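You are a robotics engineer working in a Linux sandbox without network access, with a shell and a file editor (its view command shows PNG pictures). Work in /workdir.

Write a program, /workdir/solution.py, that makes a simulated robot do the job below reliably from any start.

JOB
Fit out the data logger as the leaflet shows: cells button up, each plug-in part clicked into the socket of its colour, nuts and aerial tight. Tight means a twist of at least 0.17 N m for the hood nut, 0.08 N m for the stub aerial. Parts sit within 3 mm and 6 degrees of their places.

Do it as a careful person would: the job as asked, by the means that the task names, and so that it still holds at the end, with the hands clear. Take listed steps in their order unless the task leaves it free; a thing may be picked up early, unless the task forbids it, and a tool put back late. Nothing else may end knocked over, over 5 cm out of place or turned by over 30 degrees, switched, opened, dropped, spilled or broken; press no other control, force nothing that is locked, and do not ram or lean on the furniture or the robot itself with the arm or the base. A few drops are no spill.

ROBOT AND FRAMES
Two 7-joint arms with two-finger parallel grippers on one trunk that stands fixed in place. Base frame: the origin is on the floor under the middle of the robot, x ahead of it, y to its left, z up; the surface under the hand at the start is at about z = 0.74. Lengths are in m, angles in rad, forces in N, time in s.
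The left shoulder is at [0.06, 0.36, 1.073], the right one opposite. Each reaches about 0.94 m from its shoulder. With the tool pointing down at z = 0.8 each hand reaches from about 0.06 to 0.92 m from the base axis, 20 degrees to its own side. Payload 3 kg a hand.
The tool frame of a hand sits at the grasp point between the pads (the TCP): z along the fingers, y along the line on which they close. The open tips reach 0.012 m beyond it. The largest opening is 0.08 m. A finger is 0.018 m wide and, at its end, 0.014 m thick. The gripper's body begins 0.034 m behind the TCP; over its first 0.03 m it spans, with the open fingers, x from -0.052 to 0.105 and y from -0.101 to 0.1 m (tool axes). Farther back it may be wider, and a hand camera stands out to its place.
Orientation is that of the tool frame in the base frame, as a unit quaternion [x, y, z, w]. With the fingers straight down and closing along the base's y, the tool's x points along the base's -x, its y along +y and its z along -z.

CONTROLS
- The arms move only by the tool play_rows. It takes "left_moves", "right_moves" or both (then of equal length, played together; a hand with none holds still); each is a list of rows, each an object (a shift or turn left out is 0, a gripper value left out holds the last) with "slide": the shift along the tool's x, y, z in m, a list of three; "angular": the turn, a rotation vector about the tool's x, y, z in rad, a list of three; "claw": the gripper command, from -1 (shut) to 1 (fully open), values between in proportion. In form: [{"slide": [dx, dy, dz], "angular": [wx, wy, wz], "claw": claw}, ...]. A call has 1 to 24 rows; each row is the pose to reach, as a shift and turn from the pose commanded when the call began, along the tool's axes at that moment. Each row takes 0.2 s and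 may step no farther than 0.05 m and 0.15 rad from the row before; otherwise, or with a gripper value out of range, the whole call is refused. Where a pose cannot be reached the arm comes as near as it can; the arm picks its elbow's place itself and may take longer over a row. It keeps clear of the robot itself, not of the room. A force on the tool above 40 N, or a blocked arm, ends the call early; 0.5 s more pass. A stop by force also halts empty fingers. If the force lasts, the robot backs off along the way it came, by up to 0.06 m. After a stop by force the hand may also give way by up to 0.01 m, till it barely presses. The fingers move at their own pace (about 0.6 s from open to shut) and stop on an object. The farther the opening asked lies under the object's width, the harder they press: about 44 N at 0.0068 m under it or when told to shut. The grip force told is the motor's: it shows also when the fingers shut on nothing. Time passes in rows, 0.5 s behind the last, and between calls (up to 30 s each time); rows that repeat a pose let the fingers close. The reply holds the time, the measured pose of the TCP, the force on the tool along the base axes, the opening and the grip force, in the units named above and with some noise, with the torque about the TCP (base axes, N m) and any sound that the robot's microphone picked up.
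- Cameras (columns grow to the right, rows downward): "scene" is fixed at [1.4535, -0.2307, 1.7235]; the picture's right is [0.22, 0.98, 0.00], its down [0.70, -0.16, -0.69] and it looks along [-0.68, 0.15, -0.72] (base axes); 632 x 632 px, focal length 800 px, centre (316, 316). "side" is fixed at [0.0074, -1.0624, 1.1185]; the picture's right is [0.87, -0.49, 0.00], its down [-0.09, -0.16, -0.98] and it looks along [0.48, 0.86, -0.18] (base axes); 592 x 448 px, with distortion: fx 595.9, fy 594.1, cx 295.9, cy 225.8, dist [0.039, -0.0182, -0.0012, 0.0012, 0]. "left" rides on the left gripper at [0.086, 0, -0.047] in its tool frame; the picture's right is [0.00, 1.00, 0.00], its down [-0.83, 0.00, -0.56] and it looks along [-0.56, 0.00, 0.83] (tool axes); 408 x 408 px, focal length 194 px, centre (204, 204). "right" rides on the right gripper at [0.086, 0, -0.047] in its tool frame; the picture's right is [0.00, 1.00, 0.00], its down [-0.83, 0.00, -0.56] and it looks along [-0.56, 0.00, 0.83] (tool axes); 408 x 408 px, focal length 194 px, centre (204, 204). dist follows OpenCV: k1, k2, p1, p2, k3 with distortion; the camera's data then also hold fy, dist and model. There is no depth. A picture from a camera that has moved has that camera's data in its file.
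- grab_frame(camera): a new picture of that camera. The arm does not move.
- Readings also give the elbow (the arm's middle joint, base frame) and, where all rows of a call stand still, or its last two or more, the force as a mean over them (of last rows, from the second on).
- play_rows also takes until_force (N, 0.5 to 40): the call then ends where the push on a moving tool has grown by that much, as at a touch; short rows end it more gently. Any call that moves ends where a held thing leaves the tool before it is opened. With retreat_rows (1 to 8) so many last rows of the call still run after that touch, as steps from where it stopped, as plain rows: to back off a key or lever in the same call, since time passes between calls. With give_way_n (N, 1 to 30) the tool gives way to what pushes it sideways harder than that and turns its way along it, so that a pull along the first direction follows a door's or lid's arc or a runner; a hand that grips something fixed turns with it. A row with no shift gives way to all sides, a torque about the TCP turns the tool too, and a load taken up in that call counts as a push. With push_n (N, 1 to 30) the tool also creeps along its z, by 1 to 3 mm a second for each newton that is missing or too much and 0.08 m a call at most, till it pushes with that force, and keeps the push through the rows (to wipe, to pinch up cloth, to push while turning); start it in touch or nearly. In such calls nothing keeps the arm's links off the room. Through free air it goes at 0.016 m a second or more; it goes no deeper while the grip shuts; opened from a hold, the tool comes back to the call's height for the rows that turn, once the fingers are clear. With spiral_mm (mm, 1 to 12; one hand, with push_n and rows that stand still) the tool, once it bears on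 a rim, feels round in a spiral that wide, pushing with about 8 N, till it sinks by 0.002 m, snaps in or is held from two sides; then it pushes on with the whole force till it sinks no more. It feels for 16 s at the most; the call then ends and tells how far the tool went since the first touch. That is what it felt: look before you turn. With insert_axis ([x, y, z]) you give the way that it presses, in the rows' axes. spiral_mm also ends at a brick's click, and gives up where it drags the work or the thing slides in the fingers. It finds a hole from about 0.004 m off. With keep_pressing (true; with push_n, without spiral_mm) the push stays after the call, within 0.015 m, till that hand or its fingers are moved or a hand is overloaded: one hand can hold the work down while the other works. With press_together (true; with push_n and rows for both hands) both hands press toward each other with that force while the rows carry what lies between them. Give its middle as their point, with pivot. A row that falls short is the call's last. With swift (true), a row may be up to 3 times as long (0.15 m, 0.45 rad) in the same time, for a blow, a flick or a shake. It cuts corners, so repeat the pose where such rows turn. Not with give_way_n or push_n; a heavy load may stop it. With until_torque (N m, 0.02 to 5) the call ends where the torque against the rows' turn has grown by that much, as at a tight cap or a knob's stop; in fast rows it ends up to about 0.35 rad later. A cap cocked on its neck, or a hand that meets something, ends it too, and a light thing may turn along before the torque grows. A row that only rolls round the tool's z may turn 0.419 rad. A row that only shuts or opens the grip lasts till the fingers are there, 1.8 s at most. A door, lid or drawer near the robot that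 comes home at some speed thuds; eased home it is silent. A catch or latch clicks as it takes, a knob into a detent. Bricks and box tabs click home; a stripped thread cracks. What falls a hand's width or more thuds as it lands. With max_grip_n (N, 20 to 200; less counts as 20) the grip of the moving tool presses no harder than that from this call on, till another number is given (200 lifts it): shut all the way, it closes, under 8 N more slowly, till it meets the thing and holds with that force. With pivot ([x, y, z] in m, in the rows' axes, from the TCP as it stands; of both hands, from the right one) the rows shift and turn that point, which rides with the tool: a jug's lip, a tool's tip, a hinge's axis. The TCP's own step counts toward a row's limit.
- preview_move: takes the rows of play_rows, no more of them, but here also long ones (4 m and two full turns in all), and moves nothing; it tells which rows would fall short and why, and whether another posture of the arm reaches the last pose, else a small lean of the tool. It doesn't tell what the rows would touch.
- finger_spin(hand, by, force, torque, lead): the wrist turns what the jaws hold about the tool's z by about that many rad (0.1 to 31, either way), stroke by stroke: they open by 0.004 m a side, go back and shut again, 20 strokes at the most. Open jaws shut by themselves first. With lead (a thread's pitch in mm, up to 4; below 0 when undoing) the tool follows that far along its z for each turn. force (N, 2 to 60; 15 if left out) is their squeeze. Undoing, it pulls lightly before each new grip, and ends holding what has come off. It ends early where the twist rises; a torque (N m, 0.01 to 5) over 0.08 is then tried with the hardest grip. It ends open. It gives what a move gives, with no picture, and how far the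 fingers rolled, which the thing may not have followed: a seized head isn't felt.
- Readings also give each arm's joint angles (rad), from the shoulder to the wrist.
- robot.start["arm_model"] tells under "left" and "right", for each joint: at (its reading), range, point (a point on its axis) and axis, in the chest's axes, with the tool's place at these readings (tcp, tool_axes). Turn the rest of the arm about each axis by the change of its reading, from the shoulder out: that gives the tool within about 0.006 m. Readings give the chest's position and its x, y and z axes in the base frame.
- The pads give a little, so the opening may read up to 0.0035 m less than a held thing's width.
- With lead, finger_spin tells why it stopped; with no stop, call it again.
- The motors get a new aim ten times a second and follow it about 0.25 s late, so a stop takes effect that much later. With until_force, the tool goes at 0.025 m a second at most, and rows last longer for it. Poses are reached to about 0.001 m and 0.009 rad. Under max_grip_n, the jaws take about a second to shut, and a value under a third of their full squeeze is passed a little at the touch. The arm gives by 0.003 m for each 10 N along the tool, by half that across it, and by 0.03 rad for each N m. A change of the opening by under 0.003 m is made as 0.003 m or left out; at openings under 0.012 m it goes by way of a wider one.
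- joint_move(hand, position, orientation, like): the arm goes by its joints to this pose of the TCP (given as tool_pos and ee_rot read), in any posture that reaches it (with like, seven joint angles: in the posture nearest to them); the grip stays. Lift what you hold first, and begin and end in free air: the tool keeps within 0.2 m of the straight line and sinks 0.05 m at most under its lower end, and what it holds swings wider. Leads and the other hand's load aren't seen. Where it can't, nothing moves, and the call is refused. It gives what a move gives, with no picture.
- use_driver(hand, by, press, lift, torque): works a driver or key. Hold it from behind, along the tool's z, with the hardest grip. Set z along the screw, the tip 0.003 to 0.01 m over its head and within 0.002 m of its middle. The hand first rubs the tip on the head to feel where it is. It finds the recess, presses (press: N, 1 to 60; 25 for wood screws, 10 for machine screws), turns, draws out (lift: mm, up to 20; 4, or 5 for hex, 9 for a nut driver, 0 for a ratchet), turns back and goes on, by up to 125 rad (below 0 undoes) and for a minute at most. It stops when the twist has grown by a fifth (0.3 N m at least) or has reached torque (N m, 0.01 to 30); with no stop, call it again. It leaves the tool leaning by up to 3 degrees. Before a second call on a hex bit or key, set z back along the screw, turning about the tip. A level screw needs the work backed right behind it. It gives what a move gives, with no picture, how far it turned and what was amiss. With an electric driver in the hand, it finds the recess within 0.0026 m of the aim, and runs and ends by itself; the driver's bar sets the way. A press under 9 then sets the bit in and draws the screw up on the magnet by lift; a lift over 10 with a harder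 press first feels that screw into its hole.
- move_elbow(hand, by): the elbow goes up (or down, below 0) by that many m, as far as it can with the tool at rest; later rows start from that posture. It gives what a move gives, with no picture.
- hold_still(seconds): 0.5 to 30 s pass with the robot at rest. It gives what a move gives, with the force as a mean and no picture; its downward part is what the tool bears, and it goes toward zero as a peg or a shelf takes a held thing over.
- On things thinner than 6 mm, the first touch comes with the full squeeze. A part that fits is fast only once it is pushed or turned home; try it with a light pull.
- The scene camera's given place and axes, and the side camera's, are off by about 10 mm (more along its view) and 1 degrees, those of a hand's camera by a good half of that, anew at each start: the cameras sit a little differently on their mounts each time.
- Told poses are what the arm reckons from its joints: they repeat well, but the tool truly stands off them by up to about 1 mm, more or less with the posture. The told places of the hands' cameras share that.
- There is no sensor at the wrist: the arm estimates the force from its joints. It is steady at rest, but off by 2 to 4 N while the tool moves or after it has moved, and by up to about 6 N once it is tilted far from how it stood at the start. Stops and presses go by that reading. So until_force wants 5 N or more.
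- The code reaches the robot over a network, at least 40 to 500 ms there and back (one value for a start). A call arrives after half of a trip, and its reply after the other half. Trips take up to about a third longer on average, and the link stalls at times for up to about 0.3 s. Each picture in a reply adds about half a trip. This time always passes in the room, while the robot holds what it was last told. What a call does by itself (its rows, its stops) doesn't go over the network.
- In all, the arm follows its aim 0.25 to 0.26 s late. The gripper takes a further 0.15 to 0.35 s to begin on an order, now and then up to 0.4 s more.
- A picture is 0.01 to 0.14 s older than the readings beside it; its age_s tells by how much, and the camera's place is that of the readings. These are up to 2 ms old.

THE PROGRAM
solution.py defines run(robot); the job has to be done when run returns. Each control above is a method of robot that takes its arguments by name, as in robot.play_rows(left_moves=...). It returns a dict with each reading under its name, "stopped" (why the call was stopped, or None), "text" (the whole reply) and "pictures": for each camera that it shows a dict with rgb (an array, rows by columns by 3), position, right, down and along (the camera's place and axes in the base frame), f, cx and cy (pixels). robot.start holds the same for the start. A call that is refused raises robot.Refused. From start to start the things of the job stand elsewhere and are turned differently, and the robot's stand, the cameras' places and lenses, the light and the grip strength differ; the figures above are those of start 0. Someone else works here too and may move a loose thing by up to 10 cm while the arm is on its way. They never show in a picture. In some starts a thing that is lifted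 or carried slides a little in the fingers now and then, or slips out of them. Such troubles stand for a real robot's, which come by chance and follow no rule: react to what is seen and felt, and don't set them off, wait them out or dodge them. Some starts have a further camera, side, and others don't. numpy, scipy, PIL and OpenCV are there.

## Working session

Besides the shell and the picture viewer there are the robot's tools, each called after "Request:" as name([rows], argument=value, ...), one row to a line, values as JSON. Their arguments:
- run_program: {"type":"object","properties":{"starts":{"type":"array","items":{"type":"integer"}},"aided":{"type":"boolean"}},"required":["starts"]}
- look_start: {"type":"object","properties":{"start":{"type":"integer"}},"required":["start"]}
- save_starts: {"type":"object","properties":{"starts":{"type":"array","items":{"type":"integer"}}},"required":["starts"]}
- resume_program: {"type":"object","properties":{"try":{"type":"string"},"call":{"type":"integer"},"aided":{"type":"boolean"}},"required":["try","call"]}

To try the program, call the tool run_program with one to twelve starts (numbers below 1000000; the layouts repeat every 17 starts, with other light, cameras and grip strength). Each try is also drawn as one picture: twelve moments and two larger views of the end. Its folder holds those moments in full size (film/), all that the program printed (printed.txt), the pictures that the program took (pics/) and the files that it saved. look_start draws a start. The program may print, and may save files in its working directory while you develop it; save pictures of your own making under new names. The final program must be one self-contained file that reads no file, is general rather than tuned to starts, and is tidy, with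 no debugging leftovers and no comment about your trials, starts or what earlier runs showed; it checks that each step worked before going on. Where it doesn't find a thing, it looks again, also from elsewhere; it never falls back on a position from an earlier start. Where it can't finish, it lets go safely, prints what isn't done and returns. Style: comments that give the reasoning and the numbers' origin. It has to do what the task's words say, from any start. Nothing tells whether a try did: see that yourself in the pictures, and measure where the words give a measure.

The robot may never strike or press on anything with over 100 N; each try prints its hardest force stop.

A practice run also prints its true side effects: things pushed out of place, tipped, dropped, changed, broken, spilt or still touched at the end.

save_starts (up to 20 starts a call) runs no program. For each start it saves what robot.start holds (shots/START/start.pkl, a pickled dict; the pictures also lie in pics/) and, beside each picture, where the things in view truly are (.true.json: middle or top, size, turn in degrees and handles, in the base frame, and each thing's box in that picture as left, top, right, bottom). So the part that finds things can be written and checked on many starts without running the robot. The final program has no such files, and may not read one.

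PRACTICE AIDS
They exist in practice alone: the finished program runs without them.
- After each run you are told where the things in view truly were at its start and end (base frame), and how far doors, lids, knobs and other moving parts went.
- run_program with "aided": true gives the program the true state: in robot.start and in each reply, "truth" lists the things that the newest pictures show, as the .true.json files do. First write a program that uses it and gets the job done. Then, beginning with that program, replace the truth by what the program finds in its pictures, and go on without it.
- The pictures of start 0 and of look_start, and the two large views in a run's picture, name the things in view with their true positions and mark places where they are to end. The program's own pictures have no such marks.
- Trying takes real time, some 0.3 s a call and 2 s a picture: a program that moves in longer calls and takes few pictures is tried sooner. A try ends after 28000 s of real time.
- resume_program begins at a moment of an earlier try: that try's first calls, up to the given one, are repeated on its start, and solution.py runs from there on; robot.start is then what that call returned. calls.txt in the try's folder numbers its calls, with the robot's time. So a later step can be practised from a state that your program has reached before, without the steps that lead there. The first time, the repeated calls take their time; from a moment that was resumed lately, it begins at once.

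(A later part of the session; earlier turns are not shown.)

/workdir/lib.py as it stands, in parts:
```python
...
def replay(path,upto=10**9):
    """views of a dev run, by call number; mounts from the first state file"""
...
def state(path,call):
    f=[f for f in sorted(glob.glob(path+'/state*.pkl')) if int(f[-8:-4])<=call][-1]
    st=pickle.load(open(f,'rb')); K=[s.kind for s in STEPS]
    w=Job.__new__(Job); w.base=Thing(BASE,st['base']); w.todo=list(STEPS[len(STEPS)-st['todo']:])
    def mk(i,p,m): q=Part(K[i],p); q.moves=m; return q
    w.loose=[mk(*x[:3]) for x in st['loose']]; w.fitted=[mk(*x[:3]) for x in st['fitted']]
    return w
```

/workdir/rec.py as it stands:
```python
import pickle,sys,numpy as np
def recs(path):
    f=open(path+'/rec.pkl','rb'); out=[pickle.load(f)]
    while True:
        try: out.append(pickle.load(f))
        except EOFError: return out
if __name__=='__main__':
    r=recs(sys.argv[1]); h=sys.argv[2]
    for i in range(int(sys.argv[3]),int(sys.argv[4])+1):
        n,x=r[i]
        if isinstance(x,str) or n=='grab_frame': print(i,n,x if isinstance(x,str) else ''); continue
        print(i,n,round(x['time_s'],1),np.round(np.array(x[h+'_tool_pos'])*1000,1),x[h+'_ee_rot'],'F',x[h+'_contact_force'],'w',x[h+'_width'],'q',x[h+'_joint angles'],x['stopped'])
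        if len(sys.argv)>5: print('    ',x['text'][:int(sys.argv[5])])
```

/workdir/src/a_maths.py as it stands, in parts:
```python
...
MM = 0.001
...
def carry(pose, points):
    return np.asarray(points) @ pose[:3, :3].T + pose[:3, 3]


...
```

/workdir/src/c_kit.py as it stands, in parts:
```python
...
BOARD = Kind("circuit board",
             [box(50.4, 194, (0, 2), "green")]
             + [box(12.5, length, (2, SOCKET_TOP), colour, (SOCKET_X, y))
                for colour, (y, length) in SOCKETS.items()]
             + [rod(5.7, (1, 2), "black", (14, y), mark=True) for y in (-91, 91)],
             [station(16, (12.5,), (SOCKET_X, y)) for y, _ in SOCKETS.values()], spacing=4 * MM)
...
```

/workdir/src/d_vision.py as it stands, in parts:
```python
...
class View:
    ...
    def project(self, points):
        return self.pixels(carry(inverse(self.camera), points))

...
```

```bash
cd /workdir && sed -n 1,270p src/i_job.py
```

```text
# ---------------------------------------------------------------- the job

class Step:
    """One part to fit: its seat in its host's frame (mm), and how far above that it first may touch."""

    def __init__(self, kind, host, place, entry, yaw=0, name=None):
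        self.kind, self.host, self.entry, self.name = kind, host, entry * MM, name or kind.name
        self.seat = frame(np.array(place) * MM, turn(yaw * DEG * Z))


# In the leaflet's order. The base's floor is 8 mm high, its rails 20 mm, the hood's top 73 mm.
STEPS = ([Step(CELL, None, (*at, 34), 14, name=f"cell {i + 1}") for i, at in enumerate(CUPS)]
         + [Step(CANISTER, None, (*RING, 26), 11), Step(BOARD, None, (-32, 0, 20), 6)]
         + [Step(kind, BOARD, (SOCKET_X, SOCKETS[kind.colour][0],
                               SOCKET_TOP - TONGUE - kind.shape.corners[:, 2].min() / MM), TONGUE, 90)
            for kind in PLUGS + MODULES]
         + [Step(HOOD, None, (0, 0, 8), 15)]
         + [Step(NUT, None, (*at, 83.5), 12, name=f"nut {i + 1}") for i, at in enumerate(STUDS)]
         + [Step(AERIAL, HOOD, (0, 0, 82.4 + 33), 10)])
# The twist to reach in N m: half as much again as asked for, since the wrist only estimates it.
TWISTS = {NUT: 0.25, AERIAL: 0.12}


class Workshop:
    """What the robot knows of the table, and how it looks and moves there."""

    def __init__(self, robot):
        self.rig = Rig(robot)
        self.arms = self.rig.arms
        self.base = None
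        self.todo = list(STEPS)
        self.loose, self.fitted = [], []
        self.lost = []          # parts that were not where they were thought to be
        self.last_seen = None   # the place of the part that was handled or lost last

    @property
    def kit(self):
        return self.base.pose

    def things(self, without=()):
        """Everything that stands on the table."""
        fixed = [Thing(shape, self.kit) for shape in (HOLDERS, RACK, LEAFLET)]
        return [thing for thing in [self.base, *fixed, *self.fitted, *self.loose] if thing not in without]

    def room(self, without=()):
        return Room(self.kit, self.things(without))

    def search(self, views, sought=(), also=()):
        known = self.things(sought)
        floors = [carry(self.kit, solid.corners) for solid in BASE.solids[:1] + RACK.solids]
        floors += [part.pieces()[0] for part in known if isinstance(part, Part) and part.kind.is_large]
        return Search(views, self.kit, known + list(also), HeightMap(self.kit, floors))

    # ------------------------------------------------------------ moving

    def travel(self, arm, goal, opening=None):
        """Goes up, across and down to the goal, high enough to clear everything on the way."""
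        other = self.rig.other(arm)
        nearest = max(other.side * arm.pose[1, 3], other.side * goal[1, 3])
        if not other.held and other.side * other.pose[1, 3] < min(nearest + 0.36, 0.45):
            self.rest(other)
        self.carry_over(arm, goal, opening)

    def route(self, arm, goal, opening, spare):
        """The ends of a swing, so high above the hand and the goal that its whole arc is clear."""
        ends, room = [arm.pose, goal], self.room()
        points = hand_at(np.eye(4), max(arm.width, opening or 0))
        if arm.held:
            points = np.vstack([points, carry(arm.hold, arm.held.shape.bulk)])
        shares = np.linspace(0, 1, 40)
        for _ in range(8):
            first, last = (arm.solve(end) for end in ends)
            if last is None:
                break
            postures = np.linspace(arm.read("joint angles") if first is None else first, last, len(shares))
            lifts = spare + np.array([room.lift(carry(arm.forward(joints)[0], points)) for joints in postures])
            if lifts.max() < 0:
                return ends
            # Each end rises by what is missing near it.
            ends = [shift(z=np.max((lifts + 4 * MM) * np.minimum(2 * near, 1), initial=0)) @ end
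                    for end, near in zip(ends, (1 - shares, shares))]
        raise NoWay(f"the {arm.name} arm has no clear way")

    def carry_over(self, arm, goal, opening=None):
        """Rises, swings across and sinks; tries higher up if the robot refuses the swing."""
        for spare in (0, 40 * MM, 90 * MM):
            first, last = self.route(arm, goal, opening, spare)
            if distance(first, arm.pose) > 1 * MM:
                arm.move(first)
            if opening:
                arm.open(opening)
            try:
                if not is_near(last, arm.pose, 2 * MM):
                    arm.swing_to(last)
            except NoWay:
                continue
            if distance(last, goal) > 1 * MM:
                arm.feel_to(goal)
            return
        raise NoWay(f"the {arm.name} arm's move was refused")

    def rest(self, arm):
        self.carry_over(arm, hand_pose((0.34, 0.47 * arm.side, 0.98)), None if arm.held else WIDEST)

    # ------------------------------------------------------------ looking

    def look(self, arm):
        self.rig.call("hold_still", seconds=0.5)   # the arm is still settling when a move returns
        return View(arm, self.rig.robot.grab_frame(camera=arm.name)["pictures"][arm.name])

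    def view_of(self, arm, target, eye, yaw=None):
        """Looks at the target from the eye, or from nearer the shoulder where that can't be."""
        room = self.room()
        yaws = np.arange(-180, 180, 30) * DEG if yaw is None else [yaw]
        now = arm.wound_yaw(arm.pose)
        for retreat in np.arange(0, 0.3, 0.03):
            options = []
            for turned, pitch in itertools.product(yaws, np.array([30, 15, 0, -15, -30]) * DEG):
                pose = hand_pose((0, 0, 0), turned, pitch)
                pose[:3, 3] = eye + retreat * unit(arm.shoulder - eye) - (pose @ arm.mount)[:3, 3]
                x, y, depth = carry(inverse(pose @ arm.mount), target)
                # The fingers fill the picture from 0.3 of the focal length below its middle.
                if abs(x) < 0.65 * depth and -0.7 * depth < y < 0.12 * depth:
                    cost = np.hypot(x, y + 0.2 * depth) / depth + abs(pitch) + abs(arm.wound_yaw(pose) - now)
                    options.append((cost, pose))
            for _, pose in sorted(options, key=lambda option: option[0]):
                if room.lift(hand_at(pose, WIDEST)) < -8 * MM and awkwardness(arm, pose) < np.inf:
                    try:
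                        self.travel(arm, pose, WIDEST)
                    except NoWay:
                        break
                    return [self.look(arm)]
        return []

    def find_base(self):
        """Finds the base roughly: from where the hands are, or else from above other places."""
        for place in (None, (0.55, 0.1), (0.55, 0.3), (0.4, 0.0), (0.65, 0.2)):
            for arm in self.arms:
                if place:
                    arm.swing_to(hand_pose((place[0], arm.side * (place[1] + 0.15), 1.07), pitch=10 * DEG))
                match, pose = rough_kit(self.look(arm))
                if match > 0.35:   # the base gives 0.4 to 0.7, other things 0.25 at most
                    self.base = Thing(BASE, pose)
                    return
        raise Trouble("the logger's base is nowhere to be seen")

    def calibrate(self, arm):
        """Finds how the camera truly sits on the hand, from views of the base with the wrist turned."""
        for height in (0.22, 0.25, 0.28):
            views = []
            for yaw in np.array([-100, -50, 50, 0]) * DEG * arm.side:
                middle = self.base.place
                views += self.view_of(arm, middle, middle + height * Z - 0.07 * turn(yaw * Z) @ X, yaw)
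            if len(views) >= 3:
                rough_mount(arm, views)
                match, pose = max(map(rough_kit, views), key=lambda found: found[0])
                base = Thing(BASE, pose)
                if match > 0.35 and fit_mount(arm, base, views) < 0.6:
                    self.base = base
                    return views
        raise Trouble(f"the {arm.name} camera can't be calibrated")

    def tour(self, arm, stops, jitter=0.0):
        """Views of places given in the kit's frame."""
        targets = [carry(self.kit, (x + jitter, y + jitter, 0)) for x, y in stops]
        return [view for target in targets
                for view in self.view_of(arm, target, target + (-0.08 + 2 * jitter, 0, 0.23), 0)]

    def missing(self):
        """The kinds of the parts that are still to fit and not known to be anywhere."""
        kinds = [step.kind for step in self.todo]
        for part in self.loose + [arm.held for arm in self.arms if arm.held]:
            kinds.remove(part.kind)
        return kinds

    def survey(self, views=()):
        """Looks all over the table for the missing parts; then farther round, and from elsewhere."""
        left, right = self.arms
        views = list(views)
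        for jitter in (0, 0.04, -0.04):
            if not self.missing():
                return
            views += self.tour(left, [(0.05, 0.3), (-0.05, 0.24), (0.1, 0.03), (-0.17, 0.05)], jitter)
            views += self.tour(right, [(-0.13, -0.18), (0.02, -0.18), (0.17, -0.2), (0.17, -0.36),
                                       (0.02, -0.37), (-0.13, -0.37)], jitter)
            if jitter:
                views += self.tour(right, [(-0.27, -0.4), (-0.27, -0.18), (0, -0.04)], jitter)
                views += self.tour(left, [(0, 0.1), (-0.27, 0.1), (-0.22, 0.3)], jitter)
            middle = carry(self.kit, (-0.03, -0.04, 0))
            self.loose += self.search(views).find(self.missing(), middle, (0.32, 0.47), self.lost)
            views = views[-6:]
        if self.missing():
            self.lost.clear()   # one of them may have been there after all

    def look_round(self, target, scale):
        """Views of a place from three sides, at so many times the nearest useful distance."""
        arm = self.arms[int(target[1] < 0)]
        return [view for offset in ((-0.06, 0.06, 0.125), (0.03, 0, 0.135), (-0.06, -0.06, 0.125))
                for view in self.view_of(arm, target, target + scale * np.array(offset))]

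    def lose(self, part, why):
        """Strikes a part off the known ones; gives the trouble to raise."""
        if part in self.loose:
            self.loose.remove(part)
        self.lost.append(part)
        self.last_seen = part.place
        return Trouble(f"the {part.name} {why}")

    def inspect(self, part):
        """Takes a close look at a part and its neighbours; gives the views."""
        target = carry(part.pose, part.kind.sign.middle)
        views = self.look_round(target, 1.6 if part.kind.is_large else 1)
        near = [part] + [other for other in self.loose if other is not part and not other.kind.is_large
                         and distance(other.pose, part.pose) < 70 * MM]
        search = self.search(views, near)
        found = search.find([other.kind for other in near], target, 90 * MM)
        unseen = []
        for other in near:
            same = [new for new in found if new.kind is other.kind]
            if same:
                new = min(same, key=lambda new: distance(new.pose, other.pose))
                found.remove(new)
                other.pose, other.quality = new.pose, new.quality
            else:
                unseen.append(other)
        # A part in a cup or a socket is mostly hidden, which only tracking allows for.
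        if part in unseen and not self.search(views, [part]).track(part, 2, 3, least=1.5 * PRESENT):
            raise self.lose(part, "is not where it was")
        return views


class Job(Workshop):
    """Carries out the steps."""

    def __init__(self, robot):
        super().__init__(robot)
        self.doubted = None   # where a last look lately failed to see a part

    def run(self):
        self.find_base()
        self.survey([view for arm in self.arms for view in self.calibrate(arm)])
        self.persist(self.secure_board)
        self.finish()

    def finish(self):
        while self.todo:
            self.persist(self.advance)
            self.todo.pop(0)

    def persist(self, action):
        """Repeats an action until it is through, with a fresh look after every trouble."""
        shaken = False
        for _ in range(12):
            try:
                if shaken:
                    shaken = self.recover()
                if action():
                    return
            except Trouble as trouble:
                print(f"{self.todo[0].name}: {trouble}")
                shaken = True
        raise Trouble("too many attempts have failed")

    def recover(self):
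        """Empties the hands and looks for what is missing, first where it was last seen."""
        self.let_go()
        if self.missing() and self.last_seen is not None:
            views = self.look_round(self.last_seen, 1.8)
```

```bash
cd /workdir && sed -n 270,520p src/i_job.py
```

```text
            views = self.look_round(self.last_seen, 1.8)
            self.loose += self.search(views).find(self.missing(), self.last_seen, 0.15, self.lost)
        self.survey()

    def let_go(self):
        for arm in self.arms:
            if arm.held:
                self.park(arm)

    def seat_of(self, step):
        host = next((part for part in self.fitted if part.kind is step.host), self.base)
        return host, host.pose @ step.seat

    def candidates(self, kind):
        parts = [part for part in self.loose if part.kind is kind]
        if not parts:
            raise Trouble(f"no {kind.name} is to be seen")
        return parts

    def secure_board(self):
        """Brings the board nearer if, once the cells stand in the way, no hand could take it."""
        board = self.candidates(BOARD)[0]
        *before, step = STEPS[:[step.kind for step in STEPS].index(BOARD) + 1]
        gone = [part for part in self.loose if part.kind in (CELL, CANISTER, BOARD)]
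        room = Room(self.kit, self.things(gone) + [Part(s.kind, self.kit @ s.seat) for s in before])
        plan = best_plan(self.arms, board, {"fit": 0}, room, self.kit @ step.seat)
        if plan is None or plan.grasp.cost > 3.5:
            self.fetch(board)
            return False
        return True

    def advance(self):
        """Works on the next step; tells whether its part is fitted now."""
        step = self.todo[0]
        strays = [part for part in self.loose
                  if BASE.solids[0].gap(carry(inverse(self.kit), part.place) * (1, 1, 0)) < 10 * MM]
        if strays:
            part = strays[0]
        else:
            parts = self.candidates(step.kind)
            part = parts[0] if len(parts) == 1 else min(parts, key=lambda p: self.plan(p, step).cost)
        arm = self.fetch(part, step if part.kind is step.kind else None)
        if arm:
            self.fit(arm, step)
        return bool(arm)

    # ------------------------------------------------------------ taking parts

    def plan(self, part, step, without=()):
        """The cheapest plan to fit a part in a step, or, failing that, to move it to a better place."""
        roles = {"fit": 0, "give": 0, "move": 4 + 4 * part.moves} if step else {"move": 0}
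        seat = step and self.seat_of(step)[1]
        plan = best_plan(self.arms, part, roles, self.room([part, *without]), seat)
        return plan or Plan(None, None, None, np.inf)

    def in_the_way(self, part, step, cost):
        """The neighbour that had best be moved first, if any."""
        near = sorted((other for other in self.loose if other is not part and not other.moves
                       and not other.kind.is_large and distance(other.pose, part.pose) < 0.13),
                      key=lambda other: distance(other.pose, part.pose))[:6]
        options = [(self.plan(other, None).cost + 4, other) for other in near]
        totals = [effort + self.plan(part, step, [other]).cost if effort < cost else np.inf
                  for effort, other in options]
        if min(totals, default=np.inf) < cost:
            return near[np.argmin(totals)]
        return next((other for effort, other in options if effort < np.inf == cost), None)

    def fetch(self, part, step=None):
        """Gives the arm that holds the part ready to fit; None where a part was only moved."""
        views = self.inspect(part)
        plan = self.plan(part, step)
        neighbour = self.in_the_way(part, step, plan.cost) if plan.cost > 7 else None
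        if neighbour:
            views, plan = self.inspect(neighbour), self.plan(neighbour, None)
        if plan.arm is None:
            raise Trouble(f"no hand can get at the {part.name}")
        self.pick(plan.arm, plan.grasp, views)
        if plan.role == "move":
            self.park(plan.arm)
            return None
        return self.hand_over(plan.arm, step) if plan.role == "give" else plan.arm

    def pick(self, arm, grasp, views):
        part = grasp.part
        on_part, self.last_seen = inverse(part.pose) @ grasp.pose, part.place
        self.travel(arm, shift(z=40 * MM) @ grasp.pose, grasp.opening)
        # A last look shows whether someone has moved the part, and this posture's own small error.
        last, before = self.look(arm), part.pose
        search = self.search([last], [part])
        if not search.track(part, (2, 2, 0.4), (0.1, 0.1, 3)) or distance(part.pose, before) > 4 * MM:
            part.pose = before
            if self.doubted is None or distance(self.doubted, before) > 3 * MM:
                self.doubted = before
                self.loose.remove(part)
                raise Trouble(f"the {part.name} seems to have moved")
        else:
            fit_edges(part, [*views, last], leeway((2, 2, 0.3), (0.1, 0.1, 3)), search.known, (1.5,))
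        goal = part.pose @ on_part
        goal[2, 3] = grasp.pose[2, 3]
        # The arm's own error is the same along one line, so the second move takes it out.
        arm.move(shift(z=22 * MM) @ goal, speed=0.06)
        arm.feel_to(goal)
        self.close_on(arm, grasp)
        self.loose.remove(part)
        arm.take(part, grasp.hold)
        arm.move(shift(z=25 * MM) @ arm.pose, speed=0.06)

    def close_on(self, arm, grasp):
        arm.shut()
        # The pads give, and a round part sinks into their groove.
        if not -4 * MM < arm.width - grasp.width < 3 * MM:
            width = arm.width
            arm.open(grasp.opening)
            raise Trouble(f"the fingers closed to {width / MM:.0f} mm, not {grasp.width / MM:.0f} mm")

    def check_hold(self, arm, views, also=()):
        """Measures how the part sits in the fingers, where it may have slid or swivelled."""
        part, tool = arm.held, arm.pose
        search = self.search(views, also=also)
        for swivel in (3 if part.kind.is_large else 8, 0.3):
            part.pose = tool @ arm.hold
            search.track(part, (1.5, 0.2, 3), (0.3, swivel, 0.3), tool[:3, :3])
            hold = inverse(tool) @ part.pose
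            if np.linalg.norm(difference(hold, arm.hold)[3:]) > (1.5 if part.kind.is_large else 5) * DEG:
                break
        arm.hold = hold

    def hand_over(self, giver, step):
        """Passes a part held by its foot to the other hand, which takes it by its head."""
        part, taker = giver.held, self.rig.other(giver)
        plan = handover(giver, part.kind, giver.hold, giver.width, self.seat_of(step)[1], self.room())
        if plan is None:
            raise Trouble(f"the {part.name} can't be handed over as it is held")
        grasp = plan.grasp
        self.travel(giver, plan.offer)
        ready = grasp.pose @ shift(z=-45 * MM)
        self.carry_over(taker, shift(y=taker.side * 0.09) @ ready, grasp.opening)
        taker.move(ready)
        try:
            views = [self.look(giver), self.look(taker)]
            self.check_hold(giver, views, [view.hand for view in views])
            goal = giver.pose @ giver.hold @ inverse(grasp.hold)
            if hands_gap(giver.width, inverse(giver.pose) @ goal, grasp.opening) < 1 * MM:
                raise Trouble(f"the {part.name} has slid too far to be handed over")
            taker.move(goal @ shift(z=-22 * MM), speed=0.06)
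            taker.feel_to(goal)
            self.close_on(taker, grasp)
            giver.open(giver.width + 18 * MM)
            taker.take(part, grasp.hold)
        finally:
            taker.move(taker.pose @ shift(z=-50 * MM), speed=0.1)
            giver.move(shift(y=giver.side * 0.1) @ giver.pose)
        return taker

    def park(self, arm):
        """Puts the held part down on a free place."""
        part = arm.held
        self.travel(arm, shift(z=30 * MM) @ parking(arm, part, self.kit, self.room()) @ inverse(arm.hold))
        self.check_hold(arm, [self.look(arm)])
        goal = parking(arm, part, self.kit, self.room()) @ inverse(arm.hold)
        self.travel(arm, shift(z=12 * MM) @ goal)
        arm.move(shift(z=-3 * MM) @ goal, until_force=TOUCH)
        part.pose, part.moves = arm.pose @ arm.hold, part.moves + 1
        self.release(arm)
        self.loose.append(part)

    def release(self, arm):
        arm.open(arm.width + 10 * MM)
        arm.withdraw()

    # ------------------------------------------------------------ fitting parts

    def fit(self, arm, step):
        part, (host, seat) = arm.held, self.seat_of(step)
        _, pose = placing(arm, part.kind, arm.hold, arm.width, seat, self.room())
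        if pose is None:
            raise Trouble(f"the hand has no room to fit the {part.name}")
        self.travel(arm, shift(z=step.entry + 16 * MM) @ pose @ inverse(arm.hold))
        view = self.look(arm)
        self.check_hold(arm, [view])
        # Seen from this very posture, the host is off by the same millimetre as the hand.
        seen = Thing(host.shape, host.pose)
        fit_edges(seen, [view], leeway((1, 1, 0.3), (0.05, 0.05, 0.4)), [part, *self.things([host])])
        pose = seen.pose @ inverse(host.pose) @ pose
        goal = pose @ inverse(arm.hold)
        arm.move(shift(z=step.entry + 6 * MM) @ goal, speed=0.04)
        clicks, self.last_seen = self.rig.clicks, seat[:3, 3]
        try:
            arm.move(shift(z=-1 * MM) @ goal, until_force=TOUCH)
            self.press(arm, step, pose)
            if part.kind in TWISTS:
                self.tighten(arm, part)
        finally:
            self.release(arm)
        self.confirm(arm, part, step, pose, self.rig.clicks > clicks)

    def press(self, arm, step, seat):
        """Feels for the hole if the part stands on its rim, and pushes the part home."""
        kind = step.kind
        height = (arm.pose @ arm.hold)[2, 3] - seat[2, 3]
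        down = (-arm.pose[2, :3]).tolist()
        force = 10 if kind in TWISTS else 15 if kind.is_large else 28
        if height > step.entry - 3 * MM:
            arm.play([{}] * 8, push_n=force, spiral_mm=4, insert_axis=down)
        elif kind not in TWISTS:
            arm.play([{}] * 12, push_n=force, insert_axis=down)

    def tighten(self, arm, part):
        """Turns a nut or the aerial until the twist rises, and once more to see that it stays."""
        arm.held, stops = None, 0
        for _ in range(6):
            reply = self.rig.call("finger_spin", hand=arm.name, by=31, force=20,
                                  torque=TWISTS[part.kind], lead=1.0)
            stops = stops + 1 if "torque asked" in (reply["stopped"] or "") else 0
            if stops == 2:
                return
        raise Trouble(f"the {part.name} doesn't get tight")

    def confirm(self, arm, part, step, seat, clicked):
        """Looks whether the part sits in its seat, and books it as fitted if so."""
        kind, views = part.kind, [self.look(arm)]
        if kind.is_large:
            middle = carry(seat, kind.sign.middle)
            for side in (1, -1):
                views += self.view_of(arm, middle, middle + (-0.08, side * 0.06, 0.19))
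        part.pose = seat
        if not self.search(views).track(part, (1, 1, 5), 1 if kind.is_large else (2, 2, 1)):
            raise Trouble(f"the {part.name} is not in its place")
        *aside, above = part.place - seat[:3, 3]
        tilt = angle_between(part.pose[:3, 2], seat[:3, 2])
        # One view gives the height to 1.5 mm; a click tells more.
        if np.hypot(*aside) > 3 * MM or above > (4 if clicked else 2.5) * MM or tilt > 5 * DEG:
            self.loose.append(part)
            raise Trouble(f"the {part.name} is not home")
        part.pose = frame((*part.place[:2], seat[2, 3]), swing(part.pose[:3, 2], Z) @ part.pose[:3, :3])
        self.fitted.append(part)


def run(robot):
    job = Job(robot)
    try:
        job.run()
    except (Trouble, robot.Refused) as trouble:
        print(f"Giving up, as {trouble}. Not done: {', '.join(step.name for step in job.todo)}.")
    for action in (job.let_go, *(lambda arm=arm: job.rest(arm) for arm in job.arms)):
        try:
            if job.base:
                action()
        except (Trouble, robot.Refused) as trouble:
            print(f"While clearing the hands: {trouble}")
```

```bash
cd /workdir && cat devwrap.py build.sh lib.py t11.py tj.py t7.py lg.sh; ls; nproc; free -g
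```

```text
# ================= development harness (not part of the final program)
import pickle, time as _time, traceback, os
np.set_printoptions(precision=1, suppress=True, linewidth=200)
class _D: robot=None; truth=None; log=None; calls=0; job=None; pics=0; t=0; rec=[]
def L(*a): print(f'[{_D.t:6.1f} c{_D.calls} p{_D.pics}]',*a,file=_D.log,flush=True)
_KN={'lithium cell':CELL,'desiccant canister':CANISTER,'blade fuse':MODULES[2],'memory module':MODULES[1],'radio module':MODULES[0],'hood nut':NUT,'circuit board':BOARD,'logger hood':HOOD}
def _err(p):
    if not _D.truth or not hasattr(p,'kind'): return ''
    c=[t for t in _D.truth if _KN.get(t['name']) is p.kind or (t['name']=='terminal plug' and p.kind in PLUGS)]
    if not c: return ''
    mid=carry(p.pose,p.shape.middle); t=min(c,key=lambda t:np.linalg.norm(t['centre']-mid))
    return f" ERR {(mid-t['centre'])*1000} tilt {angle_between(p.pose[:3,2],Z)/DEG:.0f}/{t['tilt']}"
def _d6(d): return np.r_[d[:3]*1000,d[3:]/DEG]
class _Proxy:
    def __init__(s,r): s._r=r; s.start=r.start; s.Refused=r.Refused
    def __getattr__(s,n):
        f=getattr(s._r,n)
        def g(**k):
            _D.calls+=1
            try: r=f(**k)
            except s._r.Refused as e: L('REFUSED',n,str(e)[:300]); L('   args',k); pickle.dump((n,str(e)),_D.recf); raise
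            rr={a:b for a,b in r.items() if a not in('pictures',)}
            if n=='grab_frame':
                _D.pics+=1; _D.truth=r.get('truth')
                rr['pictures']={c:{**p,'rgb':cv2.imencode('.png',np.asarray(p['rgb']))[1]} for c,p in r['pictures'].items() if c==k['camera']}
            else: _D.t=r['time_s']
            _D.rec.append((n,rr)); pickle.dump((n,rr),_D.recf); _D.recf.flush()
            extra=[l for l in r['text'].split('\n') if any(w in l for w in('heard','went since','rolled','felt','short','note'))]
            opts={a:b for a,b in k.items() if not a.endswith('_moves') and a not in('seconds','camera','max_grip_n','insert_axis','position','orientation','like')}
            if r['stopped'] or extra or (opts and list(opts) not in(['until_force'],['hand'])):
                h=k.get('hand') or ('left' if 'left_moves' in k else 'right')
                L('   call',n,opts,'->',r['stopped'],extra,np.array(r[h+'_tool_pos'])*1000,'F',r[h+'_contact_force'],'w',r[h+'_width'])
            return r
        return g
def _wrap(cls,name,after=None,before=None):
    f=getattr(cls,name)
    def g(self,*a,**k):
        pre=before(self,*a,**k) if before else None
        try: r=f(self,*a,**k)
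        except Trouble as e:
            if not getattr(e,'seen',0): e.seen=1; L('TROUBLE in',name,':',e)
            raise
        if after: after(self,r,pre,*a,**k)
        return r
    setattr(cls,name,g)
def _pl(p):
    if p.arm is None: return 'NONE'
    g=p.grasp; l,y=lean_and_yaw(g.pose)
    return f'{g.part.name} {p.arm.name} {p.role} cost {p.cost:.1f}/{g.cost:.1f} yaw {y/DEG:.0f} lean {np.linalg.norm(l)/DEG:.0f} w {g.width*1000:.0f}/{g.opening*1000:.0f} at {g.pose[:3,3]*1000}'
def _pp(p): return f'{p.name} {p.place*1000} q {getattr(p,"quality",0):.2f}{_err(p)}'
_wrap(Search,'track',lambda s,r,pre,p,sh,tu,axes=np.eye(3),least=0:L('   track',p.name,'moved',_d6(np.kron(np.eye(2),axes).T@difference(p.pose,pre)),f'q {p.quality:.2f}',_err(p)),lambda s,p,*a,**k:p.pose)
_wrap(Workshop,'inspect',lambda s,r,pre,p:L('  inspect',len(r),_pp(p),'moved',round(distance(pre,p.pose)*1000,1)),lambda s,p:p.pose)
_wrap(Workshop,'survey',lambda s,r,pre,*a:[L('  survey missing',[k.name for k in s.missing()])]+[L('     ',f'{p.name} {p.place*1000} tilt {angle_between(p.pose[:3,2],Z)/DEG:.0f} q {p.quality:.2f}') for p in s.loose if p not in pre],lambda s,*a:list(s.loose))
_wrap(Job,'recover',lambda s,r,pre:L('  recovered',[_pp(p) for p in s.loose if p not in pre]),lambda s:list(s.loose))
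_wrap(Workshop,'calibrate',lambda s,r,pre,a:L('  calibrate',a.name,len(r),difference(a.mount,a.told_mount)*1000,s.base.place*1000))
_wrap(Job,'pick',lambda s,r,pre,a,g,v:L('  picked w',a.width),lambda s,a,g,v:L('  pick',_pl(_D.plans.get(id(g)))))
_D.plans={}
_wrap(Job,'plan',lambda s,r,pre,*a:_D.plans.__setitem__(id(r.grasp),r))
_wrap(Job,'hand_over',lambda s,r,pre,*a:L('  handed over w',r.width))
_wrap(Job,'park',lambda s,r,pre,a:L('  parked',_pp(s.loose[-1])))
_wrap(Job,'press',lambda s,r,pre,a,st,seat:L('  press: before',pre,'after',((a.pose@a.hold)[:3,3]-seat[:3,3])*1000),lambda s,a,st,seat:((a.pose@a.hold)[:3,3]-seat[:3,3])*1000)
_wrap(Job,'confirm',lambda s,r,pre,a,p,st,seat,cl:L('  FITTED',st.name,'click' if cl else ''))
for _n in('fit','tighten','fetch','travel'): _wrap(Job if _n!='travel' else Workshop,_n)
_KINDS=[s.kind for s in STEPS]
def _snap(j):
    L('STEP',j.todo[0].name,f'cpu {_time.process_time():.0f}')
    st=dict(base=j.base.pose,todo=len(j.todo),loose=[(_KINDS.index(p.kind),p.pose,p.moves) for p in j.loose],fitted=[(_KINDS.index(p.kind),p.pose,0) for p in j.fitted],
            arms=[{k:v for k,v in a.__dict__.items() if k not in('rig','held')} for a in j.arms],calls=_D.calls,reading={k:v for k,v in j.rig.reading.items() if k!='pictures'})
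    pickle.dump(st,open(f'state{_D.calls:04}.pkl','wb'))
_wrap(Job,'advance',None,_snap)
def _restore(robot,st):
    j=Job.__new__(Job); j.rig=Rig.__new__(Rig); j.rig.robot=robot; j.rig.reading=st['reading']; j.arms=j.rig.arms=[Arm.__new__(Arm) for _ in range(2)]
    for a,d in zip(j.arms,st['arms']): a.__dict__.update(d); a.rig=j.rig; a.held=None
    j.base=Thing(BASE,st['base']); j.todo=list(STEPS[len(STEPS)-st['todo']:]); j.doubted=j.last_seen=None; j.lost=[]; j.rig.clicks=0
    def mk(i,p,m): q=Part(_KINDS[i],p); q.moves=m; return q
    j.loose=[mk(*x) for x in st['loose']]; j.fitted=[mk(*x) for x in st['fitted']]
    return j
# development: a step that fails three times is skipped, so that one try shows more
def _persist(self,action):
    bad=0; shaken=False
    for _ in range(12):
        try:
            if shaken: shaken=self.recover()
            if action(): return
        except Trouble as trouble:
            if not getattr(trouble,'seen',0): L('TROUBLE',trouble)
            bad+=1; _D.bad+=1; shaken=True
            if bad==3 or _D.bad>9: break
    L('SKIPPED',self.todo[0].name); print('SKIPPED',self.todo[0].name)
    if _D.bad>9 or self.todo[0].kind in (BOARD,HOOD) or action==self.secure_board: raise Trouble('dev stop')
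    self.let_go()
    k=self.todo[0].kind
    if k not in self.missing():
        p=[p for p in self.loose if p.kind is k][0]; self.loose.remove(p); self.fitted.append(p)
_D.bad=0
Job.persist=_persist
_run=run
def run(robot):
    _D.log=open('log.txt','w'); _D.recf=open('rec.pkl','wb')
    pickle.dump({k:v for k,v in robot.start.items()},_D.recf)
    robot=_Proxy(robot)
    try:
        if robot.start.get('time_s',1)>0:
            st=pickle.load(open('/workdir/resume.pkl','rb')); _D.calls=st['calls']; j=_restore(robot,st)
            j.rig.call('hold_still',seconds=0.5)
            if os.path.exists('/workdir/hook.py'): exec(open('/workdir/hook.py').read(),globals(),dict(j=j))
            else:
                try: j.finish()
                except Trouble as e: print('gave up',e)
                for a in j.arms: j.rest(a)
        else: _run(robot)
    except BaseException:
        L(traceback.format_exc()); print('CRASH',traceback.format_exc()[-300:])
    L('END',f'cpu {_time.process_time():.0f}')
#!/bin/bash
# build.sh dev|final
cd /workdir; cat src/*.py > solution.py
[ "$1" = dev ] && cat devwrap.py >> solution.py
mkdir -p bak; cp solution.py bak/$(date +%d_%H%M%S)_$1.py
python -c "import ast;ast.parse(open('solution.py').read())"; wc -l solution.py
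# offline helpers: loads src/*.py into this namespace
import glob,pickle,time,sys
for _f in sorted(glob.glob('/workdir/src/*.py')): exec(compile(open(_f).read(),_f,'exec'))
np.set_printoptions(precision=2,suppress=True,linewidth=170)
def load(path):
    kit,start,log=pickle.load(open(path+'/log.pkl','rb'))
    class Rb: pass
    Rb.start=start; rig=Rig(Rb); out=[]
    for tag,h,r,s in log:
        rig.reading=s; a=rig.arms[h=='right']; v=View(a,r['pictures'][h]); v.tag=tag; v.truth=r.get('truth'); v.raw=r['pictures'][h]['rgb']; out.append(v)
    return kit,rig,out
def draw(v,things,sc=3,crop=None,flip=True):
    im=cv2.resize(v.raw[:,:,::-1],None,fx=sc,fy=sc,interpolation=cv2.INTER_CUBIC).copy()
    for t in things:
        i,_=t.shape.visible_edges(carry(inverse(t.pose),v.eye))
        for p in v.project(carry(t.pose,t.shape.points[i])):
            if abs(p).max()<2000: cv2.circle(im,tuple(np.round((p+0.5)*sc-0.5).astype(int)),1 if sc>2.5 else 0,(0,255,0),-1)
    if crop is not None:
        c=v.project(crop[0]); r=crop[1]*v.f/np.linalg.norm(crop[0]-v.eye)
        im=cv2.getRectSubPix(im,(int(2*r*sc),int(2*r*sc)),tuple(np.clip(c,0,407)*sc))
    return im[::-1,::-1] if flip else im
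def tile(ims,cols,size,name='v/a.png',tags=None):
    o=[]
    for i,im in enumerate(ims):
        k=min(size/im.shape[1],size/im.shape[0]); r=cv2.resize(im,None,fx=k,fy=k,interpolation=cv2.INTER_AREA if k<1 else cv2.INTER_LINEAR)[:size,:size]
        if r.ndim==2: r=np.dstack([r]*3)
        c=np.zeros((size,size,3),np.uint8); c[:r.shape[0],:r.shape[1]]=r
        if tags: cv2.putText(c,str(tags[i]),(3,14),0,0.45,(0,255,255),1)
        o.append(c)
    while len(o)%cols: o.append(o[0]*0)
    cv2.imwrite('/workdir/'+name,np.vstack([np.hstack(o[i:i+cols]) for i in range(0,len(o),cols)]))
def calibrated(n,run='009'):
    import os
    kit,rig,vs=load(f'/workdir/runs/{run}_start{n}')
    f=f'/workdir/v/cal_{run}_{n}.pkl'
    if not os.path.exists(f):
        out=[]
        for a in rig.arms:
            mine=[v for v in vs if v.arm is a and v.tag in('start','base','hood','survey')]
            bv=[v for v in mine if v.tag=='base']
            rough_mount(a,mine); base=Thing(BASE,max([rough_kit(v) for v in bv],key=lambda f:f[0])[1])
            print(fit_mount(a,base,bv)); out.append((a.mount,base.pose))
        pickle.dump(out,open(f,'wb'))
    out=pickle.load(open(f,'rb'))
    for a,o in zip(rig.arms,out): a.mount=o[0]
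    rig.kit=out[0][1]
    return kit,rig,vs
KN={'lithium cell':CELL,'desiccant canister':CANISTER,'blade fuse':MODULES[2],'memory module':MODULES[1],'radio module':MODULES[0],'hood nut':NUT,'circuit board':BOARD,'logger hood':HOOD}
def truths(truth):
    out=[];k=3
    for t in truth:
        if t['name']=='terminal plug': out.append((PLUGS[k],t)); k-=1
        elif t['name'] in KN: out.append((KN[t['name']],t))
    return out
def compare(p,truth):
    c=[t for k,t in truths(truth) if k is p.kind]
    if not c: return f'{p.name[:8]:8} {p.pose[:3,3]*1000} tilt {angle_between(p.pose[:3,2],Z)/DEG:.0f}'
    mid=carry(p.pose,p.shape.middle)
    t=min(c,key=lambda t:np.linalg.norm(t['centre']-mid))
    dy=(heading(p.pose[:,0])/DEG-t['yaw']+90)%180-90
    return f"{p.name[:8]:8} {(mid-t['centre'])*1000} tilt {angle_between(p.pose[:3,2],Z)/DEG:.0f}/{t['tilt']} dyaw {dy:.0f}"
def errors(p,truth):
    c=[t for k,t in truths(truth) if k is p.kind]
    if not c: return None
    mid=carry(p.pose,p.shape.middle)
    t=min(c,key=lambda t:np.linalg.norm(t['centre']-mid))
    tilt=angle_between(p.pose[:3,2],Z)/DEG
    return np.linalg.norm(mid-t['centre'])*1000,abs(tilt-t['tilt'])
def show(p,truth,lim=(2.5,9)):
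    e=errors(p,truth)
    if e is None or e[0]>lim[0] or e[1]>lim[1] or p.quality<0.3: print('   ',compare(p,truth),round(p.quality,2))
from rec import recs
def replay(path,upto=10**9):
    """views of a dev run, by call number; mounts from the first state file"""
    import os
    r=recs(path)
    class Rb: start=r[0]
    rig=Rig(Rb); st=pickle.load(open(sorted(glob.glob(path+'/state*.pkl'))[0],'rb'))
    for a,d in zip(rig.arms,st['arms']): a.mount=d['mount']; a.light=d['light']
    out={}
    for i,(n,x) in enumerate(r[1:upto+1],1):
        if isinstance(x,str): continue
        if n=='grab_frame':
            (h,p),=x['pictures'].items(); p={**p,'rgb':cv2.imdecode(p['rgb'],1)}
            v=View(rig.arms[h=='right'],p); v.raw=p['rgb']; v.truth=x.get('truth'); v.call=i; out[i]=v
        else: rig.reading=x
    rig.kit=st['base']
    return rig,out
def state(path,call):
    f=[f for f in sorted(glob.glob(path+'/state*.pkl')) if int(f[-8:-4])<=call][-1]
    st=pickle.load(open(f,'rb')); K=[s.kind for s in STEPS]
    w=Job.__new__(Job); w.base=Thing(BASE,st['base']); w.todo=list(STEPS[len(STEPS)-st['todo']:])
    def mk(i,p,m): q=Part(K[i],p); q.moves=m; return q
    w.loose=[mk(*x[:3]) for x in st['loose']]; w.fitted=[mk(*x[:3]) for x in st['fitted']]
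    return w
from lib import *
def setup(path,call):
    r=recs(path); w=state(path,call)
    class Rb: start=r[0]
    w.rig=Rig(Rb); w.arms=w.rig.arms
    st=pickle.load(open(sorted(glob.glob(path+'/state*.pkl'))[0],'rb'))
    for a,d in zip(w.arms,st['arms']): a.mount=d['mount']; a.light=d['light']
    w.rig.reading=[x for n,x in r[1:call+1] if n!='grab_frame' and not isinstance(x,str)][-1]
    return w
def arc(a,goal):
    q0,q1=a.read('joint angles'),a.solve(goal); P=np.array([a.forward(q)[0][:3,3] for q in np.linspace(q0,q1,30)])
    d=unit(P[-1]-P[0]); off=(P-P[0])-np.outer((P-P[0])@d,d)
    print('goal',goal[:3,3]*1000,lean_and_yaw(goal),'\n',q0,q1,'dev',np.linalg.norm(off,axis=1).max(),'sink',min(P[0,2],P[-1,2])-P[:,2].min())
if __name__=='__main__':
    w=setup('runs/014_start2',506); R=w.arms[1]
    w.travel=lambda a,g,o=None: arc(a,g); w.look=lambda a:None
    w.tour(R,[(-0.27,-0.18)],0.04)
    w=setup('runs/014_start9',240); R=w.arms[1]
    w2=state('runs/014_start9',360)
    for p in w2.loose:
        if p.kind.is_large: print(p.name,p.pose)
    part=[p for p in w.loose if p.kind is CANISTER][0]; w.loose.remove(part)
    hold=inverse(R.pose)@shift(z=0.051)@part.pose
    h=handover(R,CANISTER,hold,R.width,w.seat_of(w.todo[0])[1],w.room()); arc(R,h.offer)
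    w=setup('runs/014_start9',92); R=w.arms[1]
    def tr(a,g,o=None):
        arc(a,g); print(w.room().lift(hand_at(g,WIDEST)),[a.solve(shift(z=z)@g) for z in (0.02,0.05,0.1)])
    w.travel=tr; w.look=lambda a:None
    t=np.array([0.765,-0.125,0.775]); w.view_of(R,t,t+(0.03,0,0.135))
from lib import *
import tr
def truth_job(n):
    """a Job with the layout's true parts (no aerial; flips guessed)"""
    class Rb: start=pickle.load(open(f'/workdir/shots/{n}/start.pkl','rb'))
    J=Job(Rb); T=tr.truth(n); b=[t for t in T if t['name']=='circuit board'][0]['centre']
    J.base=Thing(BASE,frame((b[0]-0.147,b[1],0.75)))
    k=0
    for t in T:
        kind=KN.get(t['name'])
        if t['name']=='terminal plug': kind=PLUGS[k%4]; k+=1
        if kind is None: continue
        yaw=t['yaw']*DEG+(90*DEG if kind is BOARD else 0)
        axes=turn(yaw*Z)@turn(t['tilt']*DEG*X)
        J.loose.append(Part(kind,frame(np.array(t['centre'])-axes@kind.shape.middle,axes)))
    return J
def desc(p):
    if p is None or p.arm is None: return 'NONE'
    g=p.grasp; l,y=lean_and_yaw(g.pose)
    return f'{p.arm.name[0]} {p.role:4} cost {p.cost:.1f}/{g.cost:.1f} yaw {y/DEG:.0f} lean {l/DEG} w {g.width*1000:.0f}/{g.opening*1000:.0f} at {g.pose[:3,3]*1000}'
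from lib import *
ALL=[s.kind for s in STEPS]
ims=[]
for n in map(int,sys.argv[1:]):
    kit,rig,vs=calibrated(n); truth=rig.robot.start['truth']
    sv=[v for v in vs if v.tag in('survey','hood','base')]
    W=Workshop(rig.robot); W.base=Thing(BASE,rig.kit)
    t0=time.time()
    S=W.search(sv); t1=time.time()
    found=S.find(ALL,carry(rig.kit,[-0.03,-0.04,0]),(0.32,0.47))
    print(n,'time',round(t1-t0,1),round(time.time()-t1,1),len(found))
    for p in found:
        if p.kind.is_large: print('   ',p.name,(p.place-kit)*1000,heading(p.pose[:,0])/DEG,angle_between(p.pose[:3,2],Z)/DEG,p.quality)
        else: show(p,truth)
    ims.append(draw(sv[4],found,2))
    pickle.dump([(ALL.index(p.kind),p.pose) for p in found],open(f'v/found{n}.pkl','wb'))
tile(ims,3,540)
#!/bin/bash
# lg.sh RUN START [from-call] [lines]: log without the survey lists
grep -v '^\[[^]]*\]       [a-z]' runs/$1_start$2/log.txt | awk -v c=${3:-0} '{ if (match($0,/ c[0-9]+ /)) n=substr($0,RSTART+2,RLENGTH-3)+0; if (n>=c) print }' | sed 's/  */ /g; s/hand out of reach, approached as far as the arm can//' | cut -c1-${W:-230} | head -${4:-60}
__pycache__
ba.py
bak
build.sh
cal0.pkl
collect.py
dev.py
devwrap.py
jq.py
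kin.py
lg.sh
lib.py
m1.py
m2.pkl
m2.py
m3.pkl
m3.py
m4.py
m5.py
meas.py
mon.txt
pics
rec.py
runs
shots
solution.py
src
start0
t1.py
t10.py
t11.py
t12.py
t13.py
t14.py
t15.py
t2.py
t3.py
t4.py
t5.py
t6.py
t7.py
t8.py
t9.py
tj.py
tr.py
v
vw.py
2
               total        used        free      shared  buff/cache   available
Mem:               3           0           3           0           0           3
Swap:              0           0           0
```

```bash
cd /workdir && W=170 ./lg.sh 015 9 0 400 | grep -n -i "board" | head -20; grep -h "track" runs/015_start*/log.txt | awk '{for(i=1;i<=NF;i++) if($i=="q") print $5,$(i+1)}' | sort | awk '{a[$1]=a[$1]" "$2} END{for(k in a) print k": "substr(a[k],1,150)}'
```

```text
65:[ 429.7 c234 p51] STEP circuit board cpu 60
66:[ 444.0 c244 p54] inspect 3 circuit board [757.3 40.3 762. ] q 0.48 ERR [ 0.3 0.3 -0.4] tilt 0/0 moved 1.2
67:[ 444.0 c244 p54] pick circuit board left fit cost 1.4/1.2 yaw -90 lean 0 w 12/22 at [751.2 66.3 778. ]
68:[ 451.0 c248 p55] track circuit board moved [-0.1 -0. -0.5 -0.1 0. -0.1] q 0.39 ERR [ 0.1 0.3 -0.9] tilt 0/0
70:[ 467.2 c257 p56] track circuit board moved [-0.4 0.1 0.5 0.1 -0.2 -0. ] q 0.21 ERR [0.3 0.3 0.1] tilt 0/1
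71:[ 467.2 c257 p56] track circuit board moved [-0.3 0.2 -0.1 -0.3 -0.4 -0. ] q 0.21 ERR [0.4 0.4 0.7] tilt 1/1
74:[ 489.8 c272 p59] track circuit board moved [ 0.4 0. -0.3 -0.2 1. -0.2] q 0.46 ERR [ 0.1 -0.4 -0.6] tilt 1/0
75:[ 489.8 c272 p59] FITTED circuit board 
nut:  0.34 0.43 0.45 0.52 0.54 0.54 0.54 0.56 0.57 0.57 0.57 0.57 0.57 0.57 0.57 0.57 0.58 0.58 0.58 0.58 0.59 0.59 0.59 0.60 0.60 0.60 0.60 0.60 0.60 0.60
red:  0.42 0.44 0.49 0.50 0.50 0.50 0.50 0.51 0.52 0.52 0.53 0.53 0.54 0.54 0.55 0.55 0.55 0.55 0.56 0.56 0.56 0.56 0.58 0.58 0.59 0.60
yellow:  0.45 0.45 0.48 0.48 0.48 0.50
white:  0.53
radio:  0.04 0.05 0.09 0.10 0.19 0.33 0.33 0.34 0.34 0.38 0.39 0.45 0.45 0.45 0.46 0.46 0.49 0.49 0.49 0.49 0.51 0.51 0.53 0.55 0.55
memory:  0.08 0.10 0.41 0.45 0.45 0.47 0.48 0.48 0.50 0.51 0.51 0.51 0.51 0.51 0.52 0.52 0.52 0.53 0.53 0.53 0.53 0.53 0.53 0.54 0.54 0.54 0.56 0.56 0.56 0.60
aerial:  0.39 0.41 0.42 0.44 0.45 0.47 0.48 0.48 0.50 0.51 0.53
hood:  0.27 0.27 0.29 0.30 0.30 0.30 0.32 0.35 0.35 0.36 0.39 0.39 0.40 0.50 0.51 0.51 0.52
fuse:  0.01 0.28 0.28 0.29 0.36 0.37 0.38 0.40 0.40 0.41 0.41 0.41 0.41 0.42 0.42 0.43 0.46 0.46 0.47 0.47 0.48 0.48 0.49 0.49 0.49 0.50 0.50 0.50 0.50 0.50
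track:  -0.55 0.21 0.21 0.24 0.24 0.27 0.29 0.32 0.34 0.34 0.34 0.34 0.35 0.35 0.36 0.36 0.36 0.36 0.37 0.37 0.37 0.37 0.37 0.37 0.38 0.38 0.38 0.38 0.38 0.3
```

```bash
cd /workdir && cat > t16.py <<'E'
from lib import *
rig,vs=replay('runs/015_start9',250); w=state('runs/015_start9',250)
b=[p for p in w.loose if p.kind is BOARD][0]
ims=[]
for c in sorted(vs)[-4:]:
    v=vs[c]; ys,xs=np.arange(-105,105,0.2),np.arange(-35,35,0.2)
    g=np.dstack([*np.meshgrid(ys,xs)][::-1]+[np.full((len(xs),len(ys)),3.5)])*MM
    im=cv2.remap(v.raw[:,:,::-1],v.project(carry(b.pose,g)).astype(np.float32),None,cv2.INTER_CUBIC)
    im=np.clip(im*1.5,0,255).astype(np.uint8)
    for y in range(-100,101,20): cv2.putText(im,str(y),(int((y+105)*5)-8,12),0,0.4,(0,255,255)); cv2.line(im,(int((y+105)*5),14),(int((y+105)*5),24),(0,255,255))
    for x in range(-30,31,10): cv2.putText(im,str(x),(0,int((x+35)*5)+4),0,0.4,(0,255,255))
    ims.append(im)
cv2.imwrite('v/a.png',np.vstack(ims[:3]))
E
python t16.py
```

```text
(no output)
```

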